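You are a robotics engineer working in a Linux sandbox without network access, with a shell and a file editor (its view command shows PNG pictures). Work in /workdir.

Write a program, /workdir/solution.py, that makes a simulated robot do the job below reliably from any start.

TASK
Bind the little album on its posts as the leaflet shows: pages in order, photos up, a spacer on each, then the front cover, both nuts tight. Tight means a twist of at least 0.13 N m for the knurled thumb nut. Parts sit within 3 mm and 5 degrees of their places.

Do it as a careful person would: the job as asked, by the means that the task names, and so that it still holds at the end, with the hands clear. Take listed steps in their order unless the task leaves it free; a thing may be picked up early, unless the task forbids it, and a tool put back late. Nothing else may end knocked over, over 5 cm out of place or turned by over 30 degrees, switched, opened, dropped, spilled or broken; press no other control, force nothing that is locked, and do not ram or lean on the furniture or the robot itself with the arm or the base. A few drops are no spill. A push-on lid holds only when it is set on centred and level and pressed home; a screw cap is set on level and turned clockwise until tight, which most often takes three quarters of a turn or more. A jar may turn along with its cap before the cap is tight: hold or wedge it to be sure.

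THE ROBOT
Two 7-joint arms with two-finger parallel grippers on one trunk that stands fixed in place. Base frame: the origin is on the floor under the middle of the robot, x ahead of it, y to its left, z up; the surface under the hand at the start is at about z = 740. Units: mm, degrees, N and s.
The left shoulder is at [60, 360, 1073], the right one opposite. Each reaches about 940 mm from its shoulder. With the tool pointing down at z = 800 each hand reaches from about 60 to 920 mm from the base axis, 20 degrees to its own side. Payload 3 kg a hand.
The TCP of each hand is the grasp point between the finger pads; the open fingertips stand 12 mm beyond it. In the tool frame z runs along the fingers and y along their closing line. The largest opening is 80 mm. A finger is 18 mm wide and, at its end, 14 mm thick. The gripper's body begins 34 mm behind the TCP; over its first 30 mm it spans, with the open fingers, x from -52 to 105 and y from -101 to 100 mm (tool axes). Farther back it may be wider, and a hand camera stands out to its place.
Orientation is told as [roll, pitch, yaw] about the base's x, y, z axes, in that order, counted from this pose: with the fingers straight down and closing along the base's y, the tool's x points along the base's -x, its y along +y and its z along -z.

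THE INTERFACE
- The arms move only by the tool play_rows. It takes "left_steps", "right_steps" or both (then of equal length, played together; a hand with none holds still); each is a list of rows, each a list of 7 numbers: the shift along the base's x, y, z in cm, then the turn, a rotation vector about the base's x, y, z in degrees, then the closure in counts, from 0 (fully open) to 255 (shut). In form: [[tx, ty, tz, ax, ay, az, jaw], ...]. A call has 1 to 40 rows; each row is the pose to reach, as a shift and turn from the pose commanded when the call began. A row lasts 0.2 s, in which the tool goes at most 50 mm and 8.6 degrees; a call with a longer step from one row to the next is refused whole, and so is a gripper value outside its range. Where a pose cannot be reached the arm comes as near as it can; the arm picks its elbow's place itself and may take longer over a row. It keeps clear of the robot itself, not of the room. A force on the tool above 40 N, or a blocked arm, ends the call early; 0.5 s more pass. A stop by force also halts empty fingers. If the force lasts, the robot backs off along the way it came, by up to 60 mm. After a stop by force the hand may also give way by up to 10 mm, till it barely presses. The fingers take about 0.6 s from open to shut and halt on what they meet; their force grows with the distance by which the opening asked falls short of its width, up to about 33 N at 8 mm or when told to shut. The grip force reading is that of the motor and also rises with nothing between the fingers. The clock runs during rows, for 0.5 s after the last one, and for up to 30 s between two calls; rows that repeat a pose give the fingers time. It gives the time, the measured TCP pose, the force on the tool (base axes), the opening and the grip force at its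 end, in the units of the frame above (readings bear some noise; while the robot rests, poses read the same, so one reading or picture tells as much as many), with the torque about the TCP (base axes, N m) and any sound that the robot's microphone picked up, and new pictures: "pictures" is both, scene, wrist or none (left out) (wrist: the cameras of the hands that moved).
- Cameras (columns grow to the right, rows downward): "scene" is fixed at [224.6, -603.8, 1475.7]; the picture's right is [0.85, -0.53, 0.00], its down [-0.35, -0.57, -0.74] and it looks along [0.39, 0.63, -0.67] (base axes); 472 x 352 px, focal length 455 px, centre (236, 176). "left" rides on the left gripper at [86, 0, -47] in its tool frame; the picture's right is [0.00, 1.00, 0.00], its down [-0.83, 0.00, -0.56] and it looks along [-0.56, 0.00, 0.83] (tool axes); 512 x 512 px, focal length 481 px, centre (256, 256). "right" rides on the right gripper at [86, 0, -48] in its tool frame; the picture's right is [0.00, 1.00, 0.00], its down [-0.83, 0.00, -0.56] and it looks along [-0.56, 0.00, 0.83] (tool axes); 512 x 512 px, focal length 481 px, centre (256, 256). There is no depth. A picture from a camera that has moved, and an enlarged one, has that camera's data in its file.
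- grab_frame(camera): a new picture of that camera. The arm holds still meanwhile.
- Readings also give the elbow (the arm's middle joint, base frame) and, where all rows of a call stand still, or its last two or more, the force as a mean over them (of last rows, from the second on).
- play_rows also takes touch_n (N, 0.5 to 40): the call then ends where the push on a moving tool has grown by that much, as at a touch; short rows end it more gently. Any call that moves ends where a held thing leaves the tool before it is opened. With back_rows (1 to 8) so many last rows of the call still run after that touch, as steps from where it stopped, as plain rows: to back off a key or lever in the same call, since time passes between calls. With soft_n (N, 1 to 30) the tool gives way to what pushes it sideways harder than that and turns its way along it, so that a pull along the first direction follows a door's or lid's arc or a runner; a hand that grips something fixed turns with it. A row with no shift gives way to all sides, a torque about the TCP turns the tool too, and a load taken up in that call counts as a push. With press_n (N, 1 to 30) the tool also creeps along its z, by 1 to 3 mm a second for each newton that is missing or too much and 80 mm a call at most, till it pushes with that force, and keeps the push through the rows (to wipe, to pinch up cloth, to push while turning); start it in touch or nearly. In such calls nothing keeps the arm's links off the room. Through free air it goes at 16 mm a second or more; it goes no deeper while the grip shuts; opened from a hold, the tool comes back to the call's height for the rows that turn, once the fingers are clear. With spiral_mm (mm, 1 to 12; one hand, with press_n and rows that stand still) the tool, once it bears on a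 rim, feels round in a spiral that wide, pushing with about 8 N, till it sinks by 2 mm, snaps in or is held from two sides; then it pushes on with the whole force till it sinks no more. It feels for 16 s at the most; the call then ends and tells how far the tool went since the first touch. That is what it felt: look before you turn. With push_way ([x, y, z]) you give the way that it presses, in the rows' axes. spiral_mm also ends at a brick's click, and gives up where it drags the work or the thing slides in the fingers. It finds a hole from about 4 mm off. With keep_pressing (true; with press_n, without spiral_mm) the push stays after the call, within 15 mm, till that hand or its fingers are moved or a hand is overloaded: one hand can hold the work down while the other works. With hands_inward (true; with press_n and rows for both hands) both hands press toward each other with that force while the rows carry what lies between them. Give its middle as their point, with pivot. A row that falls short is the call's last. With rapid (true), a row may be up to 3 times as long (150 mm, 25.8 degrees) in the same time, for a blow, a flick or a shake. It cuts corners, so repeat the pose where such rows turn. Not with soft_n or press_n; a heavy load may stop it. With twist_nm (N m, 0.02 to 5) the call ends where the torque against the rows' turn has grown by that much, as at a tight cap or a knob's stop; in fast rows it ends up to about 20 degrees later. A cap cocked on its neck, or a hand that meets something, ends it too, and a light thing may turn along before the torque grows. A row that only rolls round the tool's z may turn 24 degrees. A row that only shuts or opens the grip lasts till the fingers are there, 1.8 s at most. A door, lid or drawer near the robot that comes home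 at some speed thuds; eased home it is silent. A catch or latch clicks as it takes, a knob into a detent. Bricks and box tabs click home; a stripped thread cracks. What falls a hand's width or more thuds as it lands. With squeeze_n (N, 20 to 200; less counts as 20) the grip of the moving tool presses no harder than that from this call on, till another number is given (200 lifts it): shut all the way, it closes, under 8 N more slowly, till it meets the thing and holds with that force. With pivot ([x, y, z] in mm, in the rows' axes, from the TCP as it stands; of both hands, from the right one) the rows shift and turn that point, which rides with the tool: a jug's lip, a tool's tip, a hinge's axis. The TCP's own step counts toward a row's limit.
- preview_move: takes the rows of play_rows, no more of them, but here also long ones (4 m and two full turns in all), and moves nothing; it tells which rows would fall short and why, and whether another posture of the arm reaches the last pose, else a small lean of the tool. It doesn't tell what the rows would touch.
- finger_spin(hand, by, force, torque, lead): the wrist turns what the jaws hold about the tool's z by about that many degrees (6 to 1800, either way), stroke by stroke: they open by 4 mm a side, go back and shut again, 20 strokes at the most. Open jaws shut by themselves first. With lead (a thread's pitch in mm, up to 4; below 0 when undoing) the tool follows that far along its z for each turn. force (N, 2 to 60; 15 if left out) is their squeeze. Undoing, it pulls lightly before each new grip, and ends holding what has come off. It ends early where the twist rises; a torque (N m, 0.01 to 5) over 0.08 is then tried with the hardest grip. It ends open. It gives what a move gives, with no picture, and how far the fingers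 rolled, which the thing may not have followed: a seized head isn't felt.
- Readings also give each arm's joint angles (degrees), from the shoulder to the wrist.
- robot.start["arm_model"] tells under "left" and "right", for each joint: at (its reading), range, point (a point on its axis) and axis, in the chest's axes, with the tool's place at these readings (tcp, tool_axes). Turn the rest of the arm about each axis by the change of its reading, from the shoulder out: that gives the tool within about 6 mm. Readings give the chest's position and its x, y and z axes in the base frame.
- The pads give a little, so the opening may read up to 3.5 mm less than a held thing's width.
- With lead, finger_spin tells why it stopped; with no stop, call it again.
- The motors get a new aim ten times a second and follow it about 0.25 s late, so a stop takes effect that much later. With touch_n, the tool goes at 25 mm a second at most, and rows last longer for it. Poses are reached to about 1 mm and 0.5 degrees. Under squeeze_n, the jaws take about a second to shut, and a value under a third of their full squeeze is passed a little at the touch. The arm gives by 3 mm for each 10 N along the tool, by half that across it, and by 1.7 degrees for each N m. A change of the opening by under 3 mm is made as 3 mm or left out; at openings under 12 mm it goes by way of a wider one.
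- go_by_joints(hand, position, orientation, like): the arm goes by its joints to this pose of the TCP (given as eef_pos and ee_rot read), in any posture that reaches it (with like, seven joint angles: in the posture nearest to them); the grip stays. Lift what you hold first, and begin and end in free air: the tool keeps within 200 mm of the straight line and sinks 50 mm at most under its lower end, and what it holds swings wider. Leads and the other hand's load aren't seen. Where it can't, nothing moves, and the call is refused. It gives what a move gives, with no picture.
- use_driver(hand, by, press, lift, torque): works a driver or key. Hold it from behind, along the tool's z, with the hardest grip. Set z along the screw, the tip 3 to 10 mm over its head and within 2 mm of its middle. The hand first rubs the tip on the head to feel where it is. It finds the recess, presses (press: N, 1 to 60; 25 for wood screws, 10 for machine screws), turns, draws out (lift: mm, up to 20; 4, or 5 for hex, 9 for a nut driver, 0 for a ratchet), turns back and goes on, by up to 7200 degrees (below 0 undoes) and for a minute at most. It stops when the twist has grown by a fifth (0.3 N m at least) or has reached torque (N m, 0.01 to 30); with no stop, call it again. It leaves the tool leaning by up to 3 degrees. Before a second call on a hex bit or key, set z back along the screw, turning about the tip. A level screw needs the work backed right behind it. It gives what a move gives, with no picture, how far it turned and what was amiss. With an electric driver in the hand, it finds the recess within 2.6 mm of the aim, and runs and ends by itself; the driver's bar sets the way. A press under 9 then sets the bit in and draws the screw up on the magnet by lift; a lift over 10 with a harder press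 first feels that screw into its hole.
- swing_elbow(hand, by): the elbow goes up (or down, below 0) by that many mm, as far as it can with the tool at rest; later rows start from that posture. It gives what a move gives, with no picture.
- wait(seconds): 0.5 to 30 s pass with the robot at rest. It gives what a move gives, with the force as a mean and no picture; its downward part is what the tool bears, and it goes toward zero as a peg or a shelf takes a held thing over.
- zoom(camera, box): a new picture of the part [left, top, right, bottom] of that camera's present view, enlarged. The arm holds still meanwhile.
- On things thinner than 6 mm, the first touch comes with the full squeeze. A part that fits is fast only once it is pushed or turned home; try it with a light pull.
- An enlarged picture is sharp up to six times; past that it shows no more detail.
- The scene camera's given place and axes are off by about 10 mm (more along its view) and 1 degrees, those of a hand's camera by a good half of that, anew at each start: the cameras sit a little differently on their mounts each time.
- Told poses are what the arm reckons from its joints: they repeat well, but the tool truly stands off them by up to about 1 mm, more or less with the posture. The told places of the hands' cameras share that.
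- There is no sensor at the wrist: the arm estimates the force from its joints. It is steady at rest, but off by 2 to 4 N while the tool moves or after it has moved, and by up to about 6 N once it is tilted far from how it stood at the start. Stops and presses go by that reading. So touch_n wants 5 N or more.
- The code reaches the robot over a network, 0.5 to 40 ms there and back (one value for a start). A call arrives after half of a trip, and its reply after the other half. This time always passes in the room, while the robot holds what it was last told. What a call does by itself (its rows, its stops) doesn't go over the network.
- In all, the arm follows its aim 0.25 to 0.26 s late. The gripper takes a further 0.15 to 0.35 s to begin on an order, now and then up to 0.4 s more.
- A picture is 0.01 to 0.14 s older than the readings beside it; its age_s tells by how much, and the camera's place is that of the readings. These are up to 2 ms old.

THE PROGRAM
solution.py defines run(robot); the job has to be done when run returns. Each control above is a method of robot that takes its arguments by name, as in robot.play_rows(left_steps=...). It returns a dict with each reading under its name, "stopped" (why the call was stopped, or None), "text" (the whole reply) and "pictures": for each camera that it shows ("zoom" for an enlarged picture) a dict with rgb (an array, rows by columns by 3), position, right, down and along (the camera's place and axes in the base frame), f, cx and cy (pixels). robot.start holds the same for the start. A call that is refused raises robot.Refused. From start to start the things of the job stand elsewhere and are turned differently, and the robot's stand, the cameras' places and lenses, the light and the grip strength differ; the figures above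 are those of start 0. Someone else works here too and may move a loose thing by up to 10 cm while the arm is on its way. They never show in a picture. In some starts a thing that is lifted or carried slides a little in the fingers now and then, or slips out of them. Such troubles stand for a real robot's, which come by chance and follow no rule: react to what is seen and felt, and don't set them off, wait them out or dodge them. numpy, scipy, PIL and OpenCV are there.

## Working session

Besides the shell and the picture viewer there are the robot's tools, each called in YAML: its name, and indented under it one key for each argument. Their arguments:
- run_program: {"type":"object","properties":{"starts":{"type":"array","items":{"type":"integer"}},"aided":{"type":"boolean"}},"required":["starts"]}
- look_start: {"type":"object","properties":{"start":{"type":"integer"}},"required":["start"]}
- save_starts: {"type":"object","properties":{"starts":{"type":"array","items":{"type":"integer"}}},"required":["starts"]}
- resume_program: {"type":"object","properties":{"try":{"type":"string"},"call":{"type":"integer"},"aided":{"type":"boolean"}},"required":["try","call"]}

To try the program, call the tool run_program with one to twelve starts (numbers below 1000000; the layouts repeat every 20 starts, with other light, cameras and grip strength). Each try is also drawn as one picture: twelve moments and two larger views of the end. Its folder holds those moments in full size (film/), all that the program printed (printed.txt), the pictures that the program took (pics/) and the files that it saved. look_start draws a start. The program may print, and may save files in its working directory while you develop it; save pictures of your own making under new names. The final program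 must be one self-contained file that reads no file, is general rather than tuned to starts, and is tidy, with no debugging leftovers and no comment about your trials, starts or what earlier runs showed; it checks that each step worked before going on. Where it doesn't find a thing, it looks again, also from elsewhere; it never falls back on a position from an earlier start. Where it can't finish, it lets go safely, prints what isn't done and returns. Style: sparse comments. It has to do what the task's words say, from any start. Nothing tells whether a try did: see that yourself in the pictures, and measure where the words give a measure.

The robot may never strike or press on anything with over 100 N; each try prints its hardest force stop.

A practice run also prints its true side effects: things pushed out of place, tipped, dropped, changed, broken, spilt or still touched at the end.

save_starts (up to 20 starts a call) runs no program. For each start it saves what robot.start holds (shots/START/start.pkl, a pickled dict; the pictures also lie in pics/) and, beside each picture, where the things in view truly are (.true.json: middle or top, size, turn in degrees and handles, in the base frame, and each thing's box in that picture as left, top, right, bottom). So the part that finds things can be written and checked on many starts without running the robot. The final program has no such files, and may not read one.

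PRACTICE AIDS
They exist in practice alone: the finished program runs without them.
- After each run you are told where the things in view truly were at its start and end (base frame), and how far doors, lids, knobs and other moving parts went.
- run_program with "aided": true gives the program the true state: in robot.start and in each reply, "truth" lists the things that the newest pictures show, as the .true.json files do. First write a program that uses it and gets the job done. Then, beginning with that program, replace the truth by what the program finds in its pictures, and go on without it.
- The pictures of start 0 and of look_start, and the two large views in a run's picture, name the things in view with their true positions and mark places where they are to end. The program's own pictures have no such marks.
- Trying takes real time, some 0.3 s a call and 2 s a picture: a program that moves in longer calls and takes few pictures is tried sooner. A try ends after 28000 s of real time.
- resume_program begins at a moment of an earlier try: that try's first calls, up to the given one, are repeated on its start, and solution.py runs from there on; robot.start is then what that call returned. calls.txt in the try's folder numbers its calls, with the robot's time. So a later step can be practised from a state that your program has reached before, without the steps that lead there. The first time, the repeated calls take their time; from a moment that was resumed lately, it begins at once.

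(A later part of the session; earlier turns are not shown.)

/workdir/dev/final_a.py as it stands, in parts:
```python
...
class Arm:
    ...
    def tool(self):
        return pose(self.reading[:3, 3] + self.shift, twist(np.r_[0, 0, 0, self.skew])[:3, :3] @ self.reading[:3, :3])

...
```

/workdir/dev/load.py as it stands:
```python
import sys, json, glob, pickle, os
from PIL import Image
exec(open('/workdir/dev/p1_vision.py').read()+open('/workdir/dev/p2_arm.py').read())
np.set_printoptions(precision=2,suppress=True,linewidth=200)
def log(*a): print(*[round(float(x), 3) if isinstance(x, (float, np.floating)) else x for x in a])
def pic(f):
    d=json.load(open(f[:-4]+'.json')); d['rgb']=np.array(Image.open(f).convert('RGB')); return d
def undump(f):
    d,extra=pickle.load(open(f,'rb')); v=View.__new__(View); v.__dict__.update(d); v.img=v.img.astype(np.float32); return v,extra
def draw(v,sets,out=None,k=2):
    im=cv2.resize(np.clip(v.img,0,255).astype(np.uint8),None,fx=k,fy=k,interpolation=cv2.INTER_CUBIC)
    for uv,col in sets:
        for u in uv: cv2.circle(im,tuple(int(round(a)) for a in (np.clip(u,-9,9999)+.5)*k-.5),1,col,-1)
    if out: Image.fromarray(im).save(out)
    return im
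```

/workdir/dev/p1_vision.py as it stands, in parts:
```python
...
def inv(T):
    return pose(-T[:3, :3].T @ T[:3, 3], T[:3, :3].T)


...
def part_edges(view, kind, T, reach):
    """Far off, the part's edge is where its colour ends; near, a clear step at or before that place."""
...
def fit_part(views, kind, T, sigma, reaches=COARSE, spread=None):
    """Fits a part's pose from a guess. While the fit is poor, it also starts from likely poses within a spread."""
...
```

View /tmp/m.png

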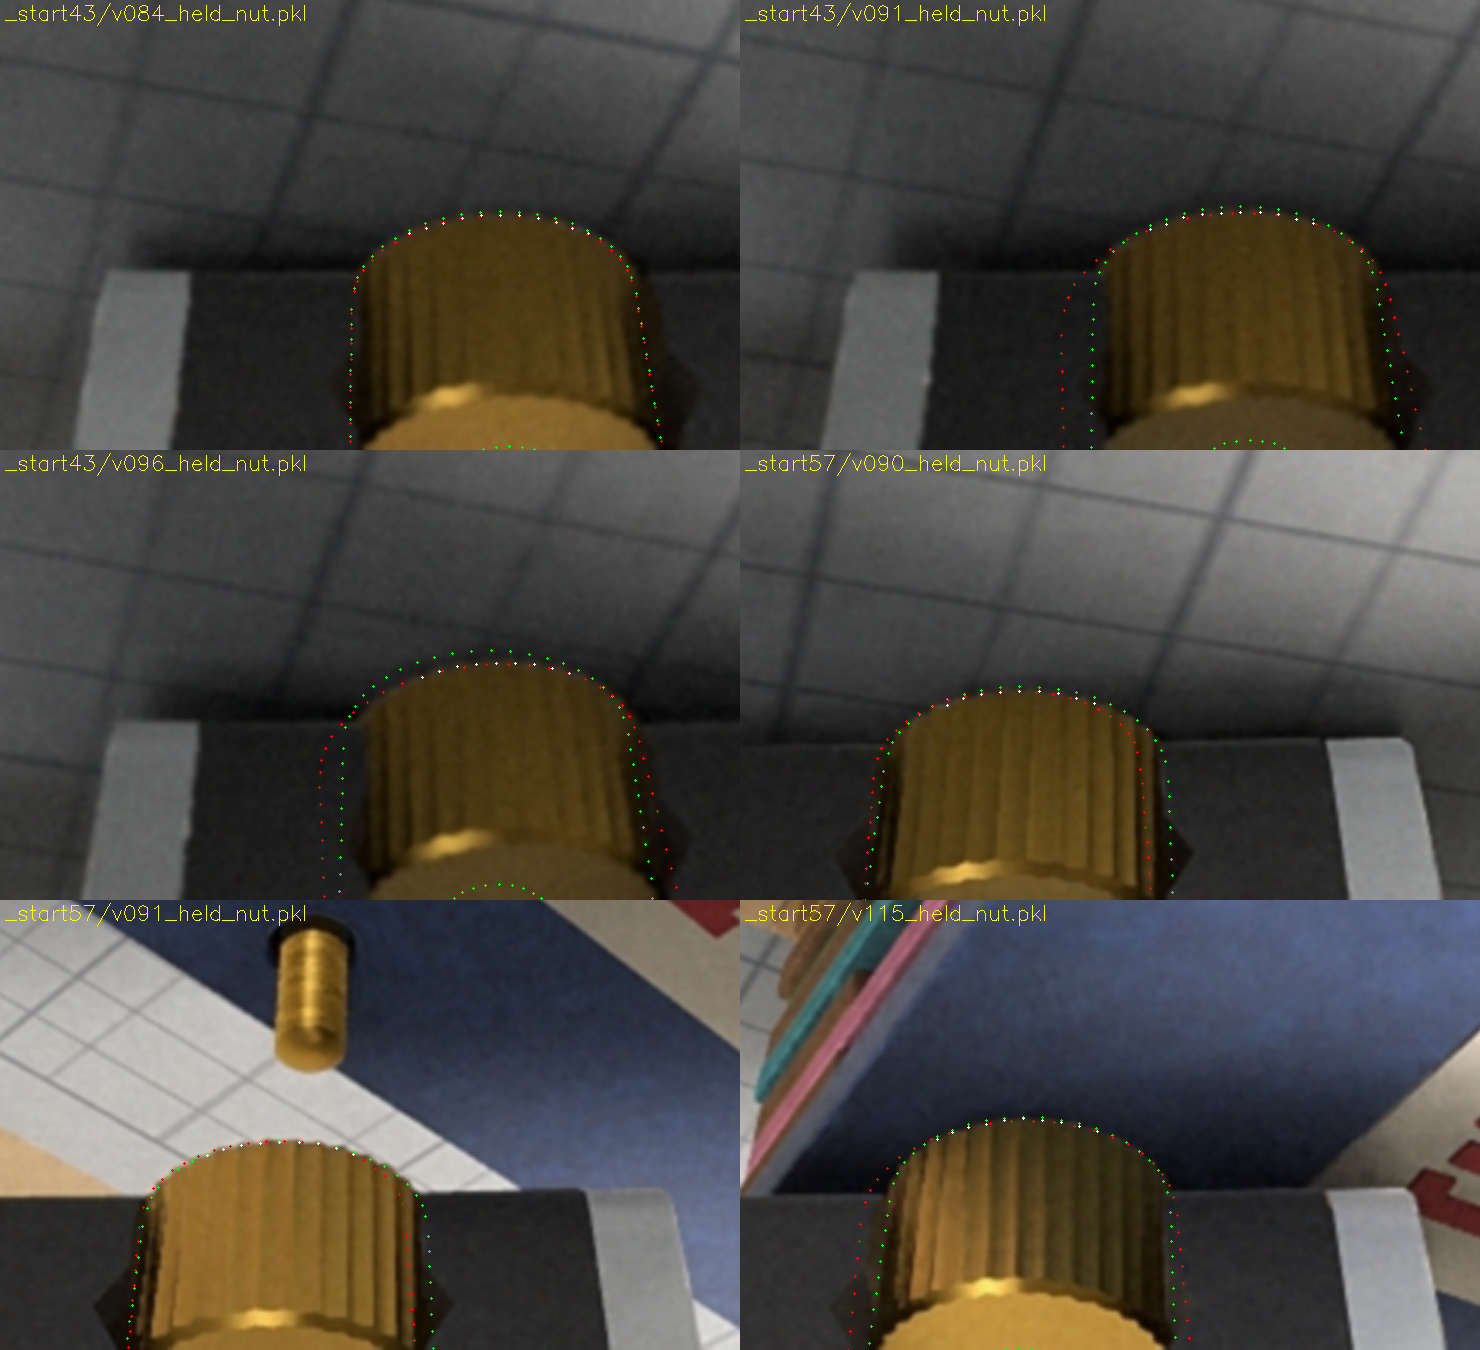

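```bash
cd /workdir; cat > /tmp/v2.py <<'EOF'
exec(open('/workdir/dev/load.py').read())
for d in sorted(glob.glob('runs/0[23]*_start*')):
    out=[]
    for f in sorted(glob.glob(d+'/v*_held_nut.pkl')):
        v,ex=undump(f); H=ex['H']; T=v.tool@H
        X,fit = fit_part([v], 'nut', T, np.array([0.6, 0.6, 2, 3, 3, 0.1]), (4, 2.5, 1.5, 1.0))
        s=(inv(v.tool)@X-H)[:3,3]
        n=len(part_edges(v,'nut',X,1).found)
        out.append('%s:%.1f/%.2f/%d'%(os.path.basename(f)[1:4],s[2],fit,n)+('' if abs(H[2,3]-14)<2 and abs(H[0,3])<2 else '(H%.0f,%.0f)'%(H[0,3],H[2,3])))
    if out: print(d[5:],' '.join(out))
EOF
python3 /tmp/v2.py; grep -n "slid in" runs/0[23]*/log.txt -B1 | grep held | cut -c1-130 | head -30
```

```text
021_start21 096:-0.9/1.00/46 097:0.1/1.00/46 105:-0.6/1.00/42 106:0.1/1.00/44
021_start25 083:-0.1/1.00/43 084:-0.1/1.00/43 091:-0.5/1.00/46 092:0.0/1.00/46(H1,12) 102:0.1/0.91/43
021_start26 094:-0.7/1.00/43 095:0.1/1.00/44 108:-0.2/0.73/11 109:-0.2/0.60/11
021_start29 084:-0.6/1.00/42 085:0.1/1.00/42 091:-1.0/1.00/38 092:0.1/1.00/39
023_start25 083:-0.7/1.00/44 084:-0.1/1.00/44 090:-0.3/1.00/46 091:0.0/1.00/46
023_start30 083:0.0/1.00/44 084:-0.1/1.00/42 090:-0.4/1.00/45 091:0.1/1.00/46
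023_start31 089:-0.5/1.00/27 090:0.0/1.00/27 097:-0.9/1.00/45 098:0.1/1.00/43
023_start32 086:-0.6/1.00/46 087:0.1/1.00/45 093:-0.6/1.00/44 094:0.1/1.00/44
024_start1013 270:-0.2/1.00/43 277:-0.8/1.00/45 278:3.9/0.92/48 281:-1.0/1.00/45 294:-1.0/1.00/43 295:-0.0/0.95/44 296:-0.1/0.98/43 297:-0.1/0.98/44 303:-1.0/1.00/43 304:-0.1/1.00/43 305:-0.2/0.93/43 306:1.9/0.98/44 312:-1.2/1.00/43(H-0,16) 313:-0.0/0.98/45 314:-0.1/0.98/43 315:-0.1/0.93/44 321:-1.3/1.00/44 322:-0.0/1.00/44 323:-0.1/1.00/44 324:-0.1/0.98/44 330:-1.2/1.00/44 331:-0.1/1.00/44 332:-0.1/0.95/44 333:0.4/0.98/42 356:-0.4/0.91/35(H-0,11) 357:0.3/0.94/35(H-0,11) 358:0.2/0.98/42(H-1,11) 359:0.0/0.68/44(H-1,11)
024_start1017 278:-0.3/1.00/45 285:-0.3/1.00/46 286:0.1/1.00/44 289:0.2/1.00/23 296:-0.4/1.00/30 297:0.1/1.00/31
024_start1019 541:-0.6/1.00/37(H1,16) 548:-0.3/1.00/35 549:-0.1/1.00/35 552:-0.8/0.93/14 565:-0.1/1.00/37 566:0.2/0.95/37
024_start2003 116:-1.3/1.00/36
024_start2006 143:-0.0/1.00/41 150:-0.2/1.00/45 160:0.1/1.00/43 167:-0.4/1.00/45 174:-0.2/1.00/41 175:0.1/1.00/41 178:-0.6/1.00/44 258:-0.1/1.00/45(H3,15) 268:-0.1/0.98/44(H2,14) 275:-0.2/0.95/44(H3,14) 276:0.2/1.00/43(H2,13)
024_start2011 116:-0.9/1.00/34
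028_start0 016:1.0/0.46/57(H4,18) 026:0.1/0.67/10 027:-0.2/0.87/13(H8,9) 028:-0.0/0.00/13(H8,9) 029:0.8/0.47/10(H6,5) 102:-0.0/0.73/11 103:-0.0/0.73/11 104:-0.0/0.73/11
028_start10 016:0.2/0.40/45(H3,18)
028_start2 016:0.0/0.98/45(H3,17) 026:-0.5/1.00/45 027:0.0/1.00/45 221:-0.1/1.00/48(H3,17) 231:-0.5/1.00/44 232:0.0/1.00/43 233:0.0/1.00/42
029_start25 010:-0.3/1.00/46(H-0,18) 011:0.0/1.00/48(H0,18)
030_start25 010:-0.5/1.00/47(H-0,18) 011:0.0/1.00/48(H0,18) 012:0.4/1.00/38(H-1,18) 018:-0.9/1.00/45 019:0.0/1.00/44 021:-0.2/1.00/49(H0,19) 022:0.1/1.00/51(H0,18) 023:0.2/1.00/37(H-0,17) 030:-0.9/1.00/44 031:0.1/1.00/44 038:-0.6/1.00/47(H0,19) 039:0.1/1.00/51(H0,18) 040:0.2/1.00/39(H-0,18) 046:-0.7/1.00/43 047:-0.0/1.00/43 048:-0.1/1.00/44 050:-0.7/0.93/46(H-0,18) 051:0.1/0.98/47(H-0,17) 052:0.3/1.00/38(H-0,18) 059:-0.6/1.00/43 060:0.0/1.00/44
032_start1004 187:-0.6/1.00/44 194:-0.3/1.00/43 195:0.3/0.89/44 199:-0.6/1.00/45
032_start1008 185:-0.4/1.00/34 192:0.2/1.00/34 193:0.2/1.00/34 197:-0.8/1.00/34
032_start1013 203:-0.5/1.00/44 210:-0.3/1.00/43 211:-0.0/1.00/44 215:0.2/1.00/45
032_start1014 202:-0.4/1.00/23 213:-0.5/1.00/26 214:0.1/1.00/25 219:-0.1/1.00/45
032_start1016 236:-0.5/1.00/35 247:-0.2/1.00/43 248:0.2/1.00/43 252:0.2/1.00/35
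032_start1017 203:-0.3/1.00/44
032_start1019 205:-0.4/1.00/27 212:-0.6/1.00/27 213:-0.0/1.00/27 217:-0.5/1.00/18
032_start2000 210:-0.5/1.00/43(H1,16) 217:-1.0/1.00/43 227:-0.2/1.00/34 234:-0.6/1.00/34 235:-0.1/1.00/33 237:-0.0/0.91/45(H-1,19) 238:0.2/1.00/47(H-1,19) 239:0.3/1.00/46(H-0,18)
032_start2003 111:-0.8/1.00/45 118:-0.4/1.00/45 125:-0.3/1.00/45 139:-0.6/1.00/43 140:-0.0/1.00/43 144:-1.1/1.00/37
032_start2006 104:-0.2/1.00/43 111:-0.0/0.71/41 118:-0.1/1.00/44 132:0.2/1.00/45 133:0.1/0.96/45 137:-0.8/1.00/35
032_start2011 117:-0.2/1.00/43(H1,16) 124:0.1/1.00/35 138:-0.3/1.00/33 145:-0.4/1.00/35 146:-0.0/1.00/36 150:-0.7/1.00/42
035_start43 084:-0.2/0.73/11 085:-0.2/0.73/11 091:-0.3/0.67/10 096:-0.8/0.60/9 097:-0.4/0.94/17(H9,7) 098:-2.8/0.71/17(H9,7) 099:-0.0/0.00/17(H9,4) 127:-0.2/1.00/27 128:0.1/0.50/28
035_start44 089:-0.0/1.00/27 090:-0.1/1.00/27 096:-0.5/1.00/30 097:-0.1/1.00/30
035_start52 094:-0.6/1.00/35 095:0.0/1.00/35 101:-0.4/1.00/33 102:0.0/1.00/34
035_start53 086:-0.1/1.00/44 097:0.4/1.00/43 098:0.2/1.00/43 105:-0.5/1.00/46 106:0.1/1.00/46
035_start54 129:-0.3/0.67/10 130:-0.1/0.67/10 137:-0.6/1.00/35 138:0.1/1.00/35
035_start55 083:-0.4/0.82/27 084:0.2/1.00/27 090:-0.4/1.00/35 091:-0.1/1.00/35
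035_start56 086:0.0/1.00/44 087:2.0/1.00/47 093:-0.0/1.00/43 094:0.2/1.00/43
035_start57 083:-0.2/1.00/44 084:-0.0/1.00/44 090:-0.3/0.60/9 091:-0.0/0.60/9 115:-0.2/0.67/10 116:-0.2/0.93/15(H9,8) 117:-1.8/0.07/15(H9,8) 118:-2.9/0.27/11(H7,5) 124:-0.3/0.67/10 125:-0.0/0.73/11
035_start58 087:-0.2/1.00/45 088:0.1/0.98/45 094:-0.4/1.00/46 095:0.1/1.00/46
035_start59 087:-0.3/1.00/44 088:-0.0/1.00/44 095:-0.0/1.00/37 096:0.1/1.00/39
035_start61 097:-0.8/1.00/35 098:-0.2/1.00/35 104:-0.2/1.00/35 105:0.0/1.00/35
035_start64 089:0.0/0.67/10 090:-0.1/0.67/10 097:-0.4/0.73/11 098:-0.1/0.73/11
runs/024_start1016/log.txt-221-[138]  held [-26.8    0.02  -0.19   1.12   0.42  -0.05] 1.0 16.9
runs/024_start2006/log.txt-186-[121]  held [  8.58   0.83  11.91   0.37 -16.22  -0.21] 0.67 56.3
runs/024_start2011/log.txt-93-[61]  held [-26.62   0.04  -0.1    1.22   0.03  -0.01] 1.0 16.7
runs/032_start1013/log.txt-139-[86]  held [-26.36  -0.38  -1.48  -0.91   1.93  -0.44] 0.98 16.8
runs/032_start1016/log.txt-80-[52]  held [34.7   0.   -0.06  0.14 -0.13  0.06] 1.0 17.2
runs/032_start1016/log.txt-98-[59]  held [10.    0.05 -0.09  0.31 -0.14  0.02] 1.0 16.9
runs/032_start1017/log.txt-70-[46]  held [-28.36   0.02  -0.04   0.26   0.11   0.02] 1.0 17.2
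runs/032_start1017/log.txt-259-[154]  held [-29.81  -0.01  -0.12   0.53   0.14  -0.  ] 1.0 17.2
runs/032_start2011/log.txt-94-[61]  held [-25.76   0.02  -0.08   1.01   0.05  -0.1 ] 1.0 17.1
runs/035_start54/log.txt-34-[25]  held [30.15 -0.01  0.01 -1.05 -0.2  -0.07] 0.98 17.1
runs/035_start54/log.txt-77-[44]  held [-24.     0.03   0.03   0.83   0.09  -0.  ] 0.98 17.1
runs/035_start54/log.txt-180-[89]  held [-24.91   0.18  -0.95   1.48   0.33  -0.11] 0.97 56.7
runs/035_start54/log.txt-195-[96]  held [-25.35   0.2   -1.13   1.84   0.38  -0.21] 0.87 57.0
```

```bash
cd /workdir; ls dev; wc -l dev/p1_vision.py dev/p2_arm.py dev/p3_job.py; grep -n "def \|^class " dev/p1_vision.py dev/p2_arm.py dev/p3_job.py
```

```text
base.py
build.sh
colstat.py
debug.py
drops.py
ed.py
final.py
final_a.py
held_test.py
lg.py
load.py
mkhook.py
mont.py
offline.py
ortho.py
p1_v5.py
p1_v7.py
p1_vision.py
p2_arm.py
p2_v6.py
p2_v7.py
p3_job.py
p3_old.py
p3_v4.py
p3_v5.py
p3_v6.py
p3_v7.py
p_test.py
plan_test.py
s1.py
search_test.py
shove_test.py
show.py
smoke.py
stats.py
stress.py
t1.py
t2.py
t3.py
t4.py
t5.py
t6.py
t7.py
t8.py
t9.py
x1.py
x2.py
x3.py
x4.py
x5.py
  567 dev/p1_vision.py
  182 dev/p2_arm.py
 1180 dev/p3_job.py
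 1929 total
dev/p1_vision.py:27:def length_of(kind):
dev/p1_vision.py:31:def width_of(kind):
dev/p1_vision.py:35:def thickness_of(kind):
dev/p1_vision.py:39:def hole_y(kind):
dev/p1_vision.py:43:def pose(p=(0, 0, 0), R=None):
dev/p1_vision.py:51:def turn(axis, degrees):
dev/p1_vision.py:56:def twist(v):
dev/p1_vision.py:60:def untwist(T):
dev/p1_vision.py:64:def inv(T):
dev/p1_vision.py:68:def apply(T, P):
dev/p1_vision.py:72:def unit(v):
dev/p1_vision.py:77:def heading(T):
dev/p1_vision.py:81:def tilt(T):
dev/p1_vision.py:85:def wrap(degrees):
dev/p1_vision.py:89:def chroma(rgb):
dev/p1_vision.py:94:def likeness(rgb, kind):
dev/p1_vision.py:106:def board_grey(rgb, guess=None):
dev/p1_vision.py:130:class View:
dev/p1_vision.py:133:    def __init__(self, pic, fix=None, grey=None, fingers=None):
dev/p1_vision.py:147:    def set_fix(self, fix):
dev/p1_vision.py:151:    def cover_up(self, corners):
dev/p1_vision.py:155:    def depth(self, P):
dev/p1_vision.py:158:    def px(self, P):
dev/p1_vision.py:162:    def hit(self, uv, z):
dev/p1_vision.py:167:    def at(self, uv):
dev/p1_vision.py:172:    def shows(self, uv, P=None):
dev/p1_vision.py:179:    def plan(self, centre, half, z, step):
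dev/p1_vision.py:187:def stencil(kind, x, y):
dev/p1_vision.py:206:def spot_parts(view, kind, centre, half, z, most, step, least=0.3):
dev/p1_vision.py:224:    def mean(img, mask):
dev/p1_vision.py:250:def outline(kind):
dev/p1_vision.py:265:def nut_outline(eye):
dev/p1_vision.py:283:class Edges:
dev/p1_vision.py:286:    def __init__(self, view, P, uv, n, w, tried, found):
dev/p1_vision.py:291:    def misfit(self, T):
dev/p1_vision.py:295:def profiles(view, T, P, N, along, reach):
dev/p1_vision.py:313:def peak(g, i):
dev/p1_vision.py:320:def slope(colours):
dev/p1_vision.py:326:def colour_end(like, within, k):
dev/p1_vision.py:332:def nut_edges(view, T, reach):
dev/p1_vision.py:343:def part_edges(view, kind, T, reach):
dev/p1_vision.py:381:def solve(residuals, prior, sigma, scale, rounds=6):
dev/p1_vision.py:393:def stack_up(edges, T):
dev/p1_vision.py:397:def refine(measure, T0, sigma, reaches, least=30):
dev/p1_vision.py:414:def probes(kind):
dev/p1_vision.py:429:def colour_map(view, kind):
dev/p1_vision.py:433:def hunt(views, kind, T, spread, count=1500, most=8):
dev/p1_vision.py:440:    def axes(v):
dev/p1_vision.py:444:    def placed(v, points):
dev/p1_vision.py:447:    def rate(v):
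dev/p1_vision.py:459:    def leaders(v, score, n, apart):
dev/p1_vision.py:477:def quads(view, kind):
dev/p1_vision.py:493:def fit_part(views, kind, T, sigma, reaches=COARSE, spread=None):
dev/p1_vision.py:495:    def fit(start, steps):
dev/p1_vision.py:509:def fit_held(view, kind, H):
dev/p1_vision.py:523:def post_edges(view, T, posts, low, reach):
dev/p1_vision.py:540:def page_order(view, foot):
dev/p1_vision.py:548:    def glow(tint, spread):
dev/p2_arm.py:12:def attitude(yaw, lean=(0, 0)):
dev/p2_arm.py:17:def yaw_and_lean(R):
dev/p2_arm.py:23:class Arm:
dev/p2_arm.py:26:    def __init__(self, robot, hand):
dev/p2_arm.py:40:    def counts(width):
dev/p2_arm.py:43:    def take(self, reply):
dev/p2_arm.py:52:    def tool(self):
dev/p2_arm.py:55:    def note_camera(self, pic):
dev/p2_arm.py:62:    def view_of(self, pic):
dev/p2_arm.py:71:    def look(self, around=None, size=None):
dev/p2_arm.py:85:    def posture(self, T):
dev/p2_arm.py:101:    def reaches(self, T, spare=0.0):
dev/p2_arm.py:105:    def within_reach(self, T):
dev/p2_arm.py:114:    def yaw_of(self, T):
dev/p2_arm.py:121:    def line(self, A, B, speed=40.0, spin=8.0):
dev/p2_arm.py:135:    def play(self, path, **options):
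dev/p2_arm.py:158:    def go(self, *targets, speed=40.0, hold=1, **options):
dev/p2_arm.py:164:    def unwind(self):
dev/p2_arm.py:173:    def holds(self, kind):
dev/p2_arm.py:176:    def set_jaw(self, width, rows=4, **options):
dev/p2_arm.py:181:def moved(T, d):
dev/p3_job.py:10:class Trouble(Exception):
dev/p3_job.py:14:class Part:
dev/p3_job.py:15:    def __init__(self, kind, T):
dev/p3_job.py:18:    def grasp(self, G):
dev/p3_job.py:23:def upright(T, kind):
dev/p3_job.py:29:def name_of(kind):
dev/p3_job.py:33:def level(T, z=None):
dev/p3_job.py:37:def slab(T, x, y, z, step=4.0):
dev/p3_job.py:43:def shape_of(part):
dev/p3_job.py:50:def sunk(part, points, floor):
dev/p3_job.py:57:def room_under(tool, narrow, wide, points, floor):
dev/p3_job.py:72:def lowered(tool, points, floor, most):
dev/p3_job.py:83:def grip_pose(kind, along, spin, lean, cant, under):
dev/p3_job.py:91:def grips_for(kind):
dev/p3_job.py:113:class Job:
dev/p3_job.py:114:    def __init__(self, robot):
dev/p3_job.py:126:    def move(arm, *targets, **options):
dev/p3_job.py:131:    def travel(self, arm, T, **options):
dev/p3_job.py:141:    def cross(arm, T, **options):
dev/p3_job.py:148:    def park(self, arm):
dev/p3_job.py:155:    def freshen(self, arm):
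dev/p3_job.py:160:    def home_in(self, arm, target, holes, close):
dev/p3_job.py:175:    def overview(self, arm, x, y):
dev/p3_job.py:183:    def sightings(self, view, kinds, centre, half, floor):
dev/p3_job.py:196:    def behind_post(self, view, T):
dev/p3_job.py:203:    def note(self, sightings, known):
dev/p3_job.py:221:    def survey(self, shift=(0, 0), known=()):
dev/p3_job.py:239:    def read_leaflet(self, arm):
dev/p3_job.py:250:    def calibrate(self, arm):
dev/p3_job.py:269:        def place(part, x):
dev/p3_job.py:273:        def residuals(x):
dev/p3_job.py:286:    def feel_board(self, arm, page):
dev/p3_job.py:308:    def find_posts(self, arm):
dev/p3_job.py:310:        def stand(yaw, eye):
dev/p3_job.py:314:        def look(T):
dev/p3_job.py:320:        def fit_posts(views, T, reaches):
dev/p3_job.py:343:    def locate(self, arm, part, reaches=COARSE):
dev/p3_job.py:359:    def in_hand(self, arm, part):
dev/p3_job.py:379:    def obstacles(self, arm, skip=None):
dev/p3_job.py:393:    def seats(self, arm, kind, post=None):
dev/p3_job.py:401:    def strain(arm, T):
dev/p3_job.py:408:    def repeats(self, T):
dev/p3_job.py:412:    def best_seat(self, arm, seats, G, start):
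dev/p3_job.py:424:    def plan(self, part, post=None, bound=np.inf, direct=True, arms=None, skip=None):
dev/p3_job.py:446:    def places(self, arm, part):
dev/p3_job.py:459:    def on_rests(self, part):
dev/p3_job.py:463:    def relay(self, part, bound):
dev/p3_job.py:479:    def straddle(self, part):
dev/p3_job.py:495:    def pushes(self, arm, part):
dev/p3_job.py:504:        def lie(P):
dev/p3_job.py:545:    def approach(self, arm, part, G, opening):
dev/p3_job.py:565:    def draw_in(self, arm, part):
dev/p3_job.py:574:    def shove(self, part):
dev/p3_job.py:591:    def pick(self, arm, part):
dev/p3_job.py:601:    def turn_over(self, giver, part):
dev/p3_job.py:630:    def let_go(self, arm, kind):
dev/p3_job.py:635:    def carry(self, arm, part, T, via=()):
dev/p3_job.py:654:    def set_down(self, arm, part, T, look=True):
dev/p3_job.py:655:        def resting():
dev/p3_job.py:670:    def thread(self, arm, part):
dev/p3_job.py:707:    def post_tips(album):
dev/p3_job.py:710:    def settle(self, part):
dev/p3_job.py:744:    def set_nut(self, arm, part, post):
dev/p3_job.py:770:    def invert(self, arm, nut):
dev/p3_job.py:777:    def nut_on_post(self, arm, T, hand):
dev/p3_job.py:794:    def turner(self, post):
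dev/p3_job.py:807:    def stroke(arm, T, G, half, shut=True, feel=False):
dev/p3_job.py:809:        def arc(start, end, step):
dev/p3_job.py:828:    def tighten(self, nut, post):
dev/p3_job.py:869:    def stand_up(self, nut):
dev/p3_job.py:915:    def choose(self, parts, post):
dev/p3_job.py:929:    def fetch(self, kind, post):
dev/p3_job.py:965:    def put_back(self, arm, part):
dev/p3_job.py:971:        def cost(T):
dev/p3_job.py:978:    def free_hand(self):
dev/p3_job.py:995:    def look_round(self, arm, spot, yaws):
dev/p3_job.py:1008:    def guesses(views, kind, around, floor, thorough):
dev/p3_job.py:1034:    def search(self, part, post, shift=(0, 0)):
dev/p3_job.py:1041:        def fresh(T):
dev/p3_job.py:1064:    def on_posts(self, part, post):
dev/p3_job.py:1072:    def recover(self, kind, post, attempt):
dev/p3_job.py:1090:    def bring(self, kind, post):
dev/p3_job.py:1098:    def add(self, kind, post=None):
dev/p3_job.py:1120:    def retighten(self, nut, post):
dev/p3_job.py:1129:    def look_over(self, cover):
dev/p3_job.py:1139:    def bind(self):
dev/p3_job.py:1165:def run(robot):
```

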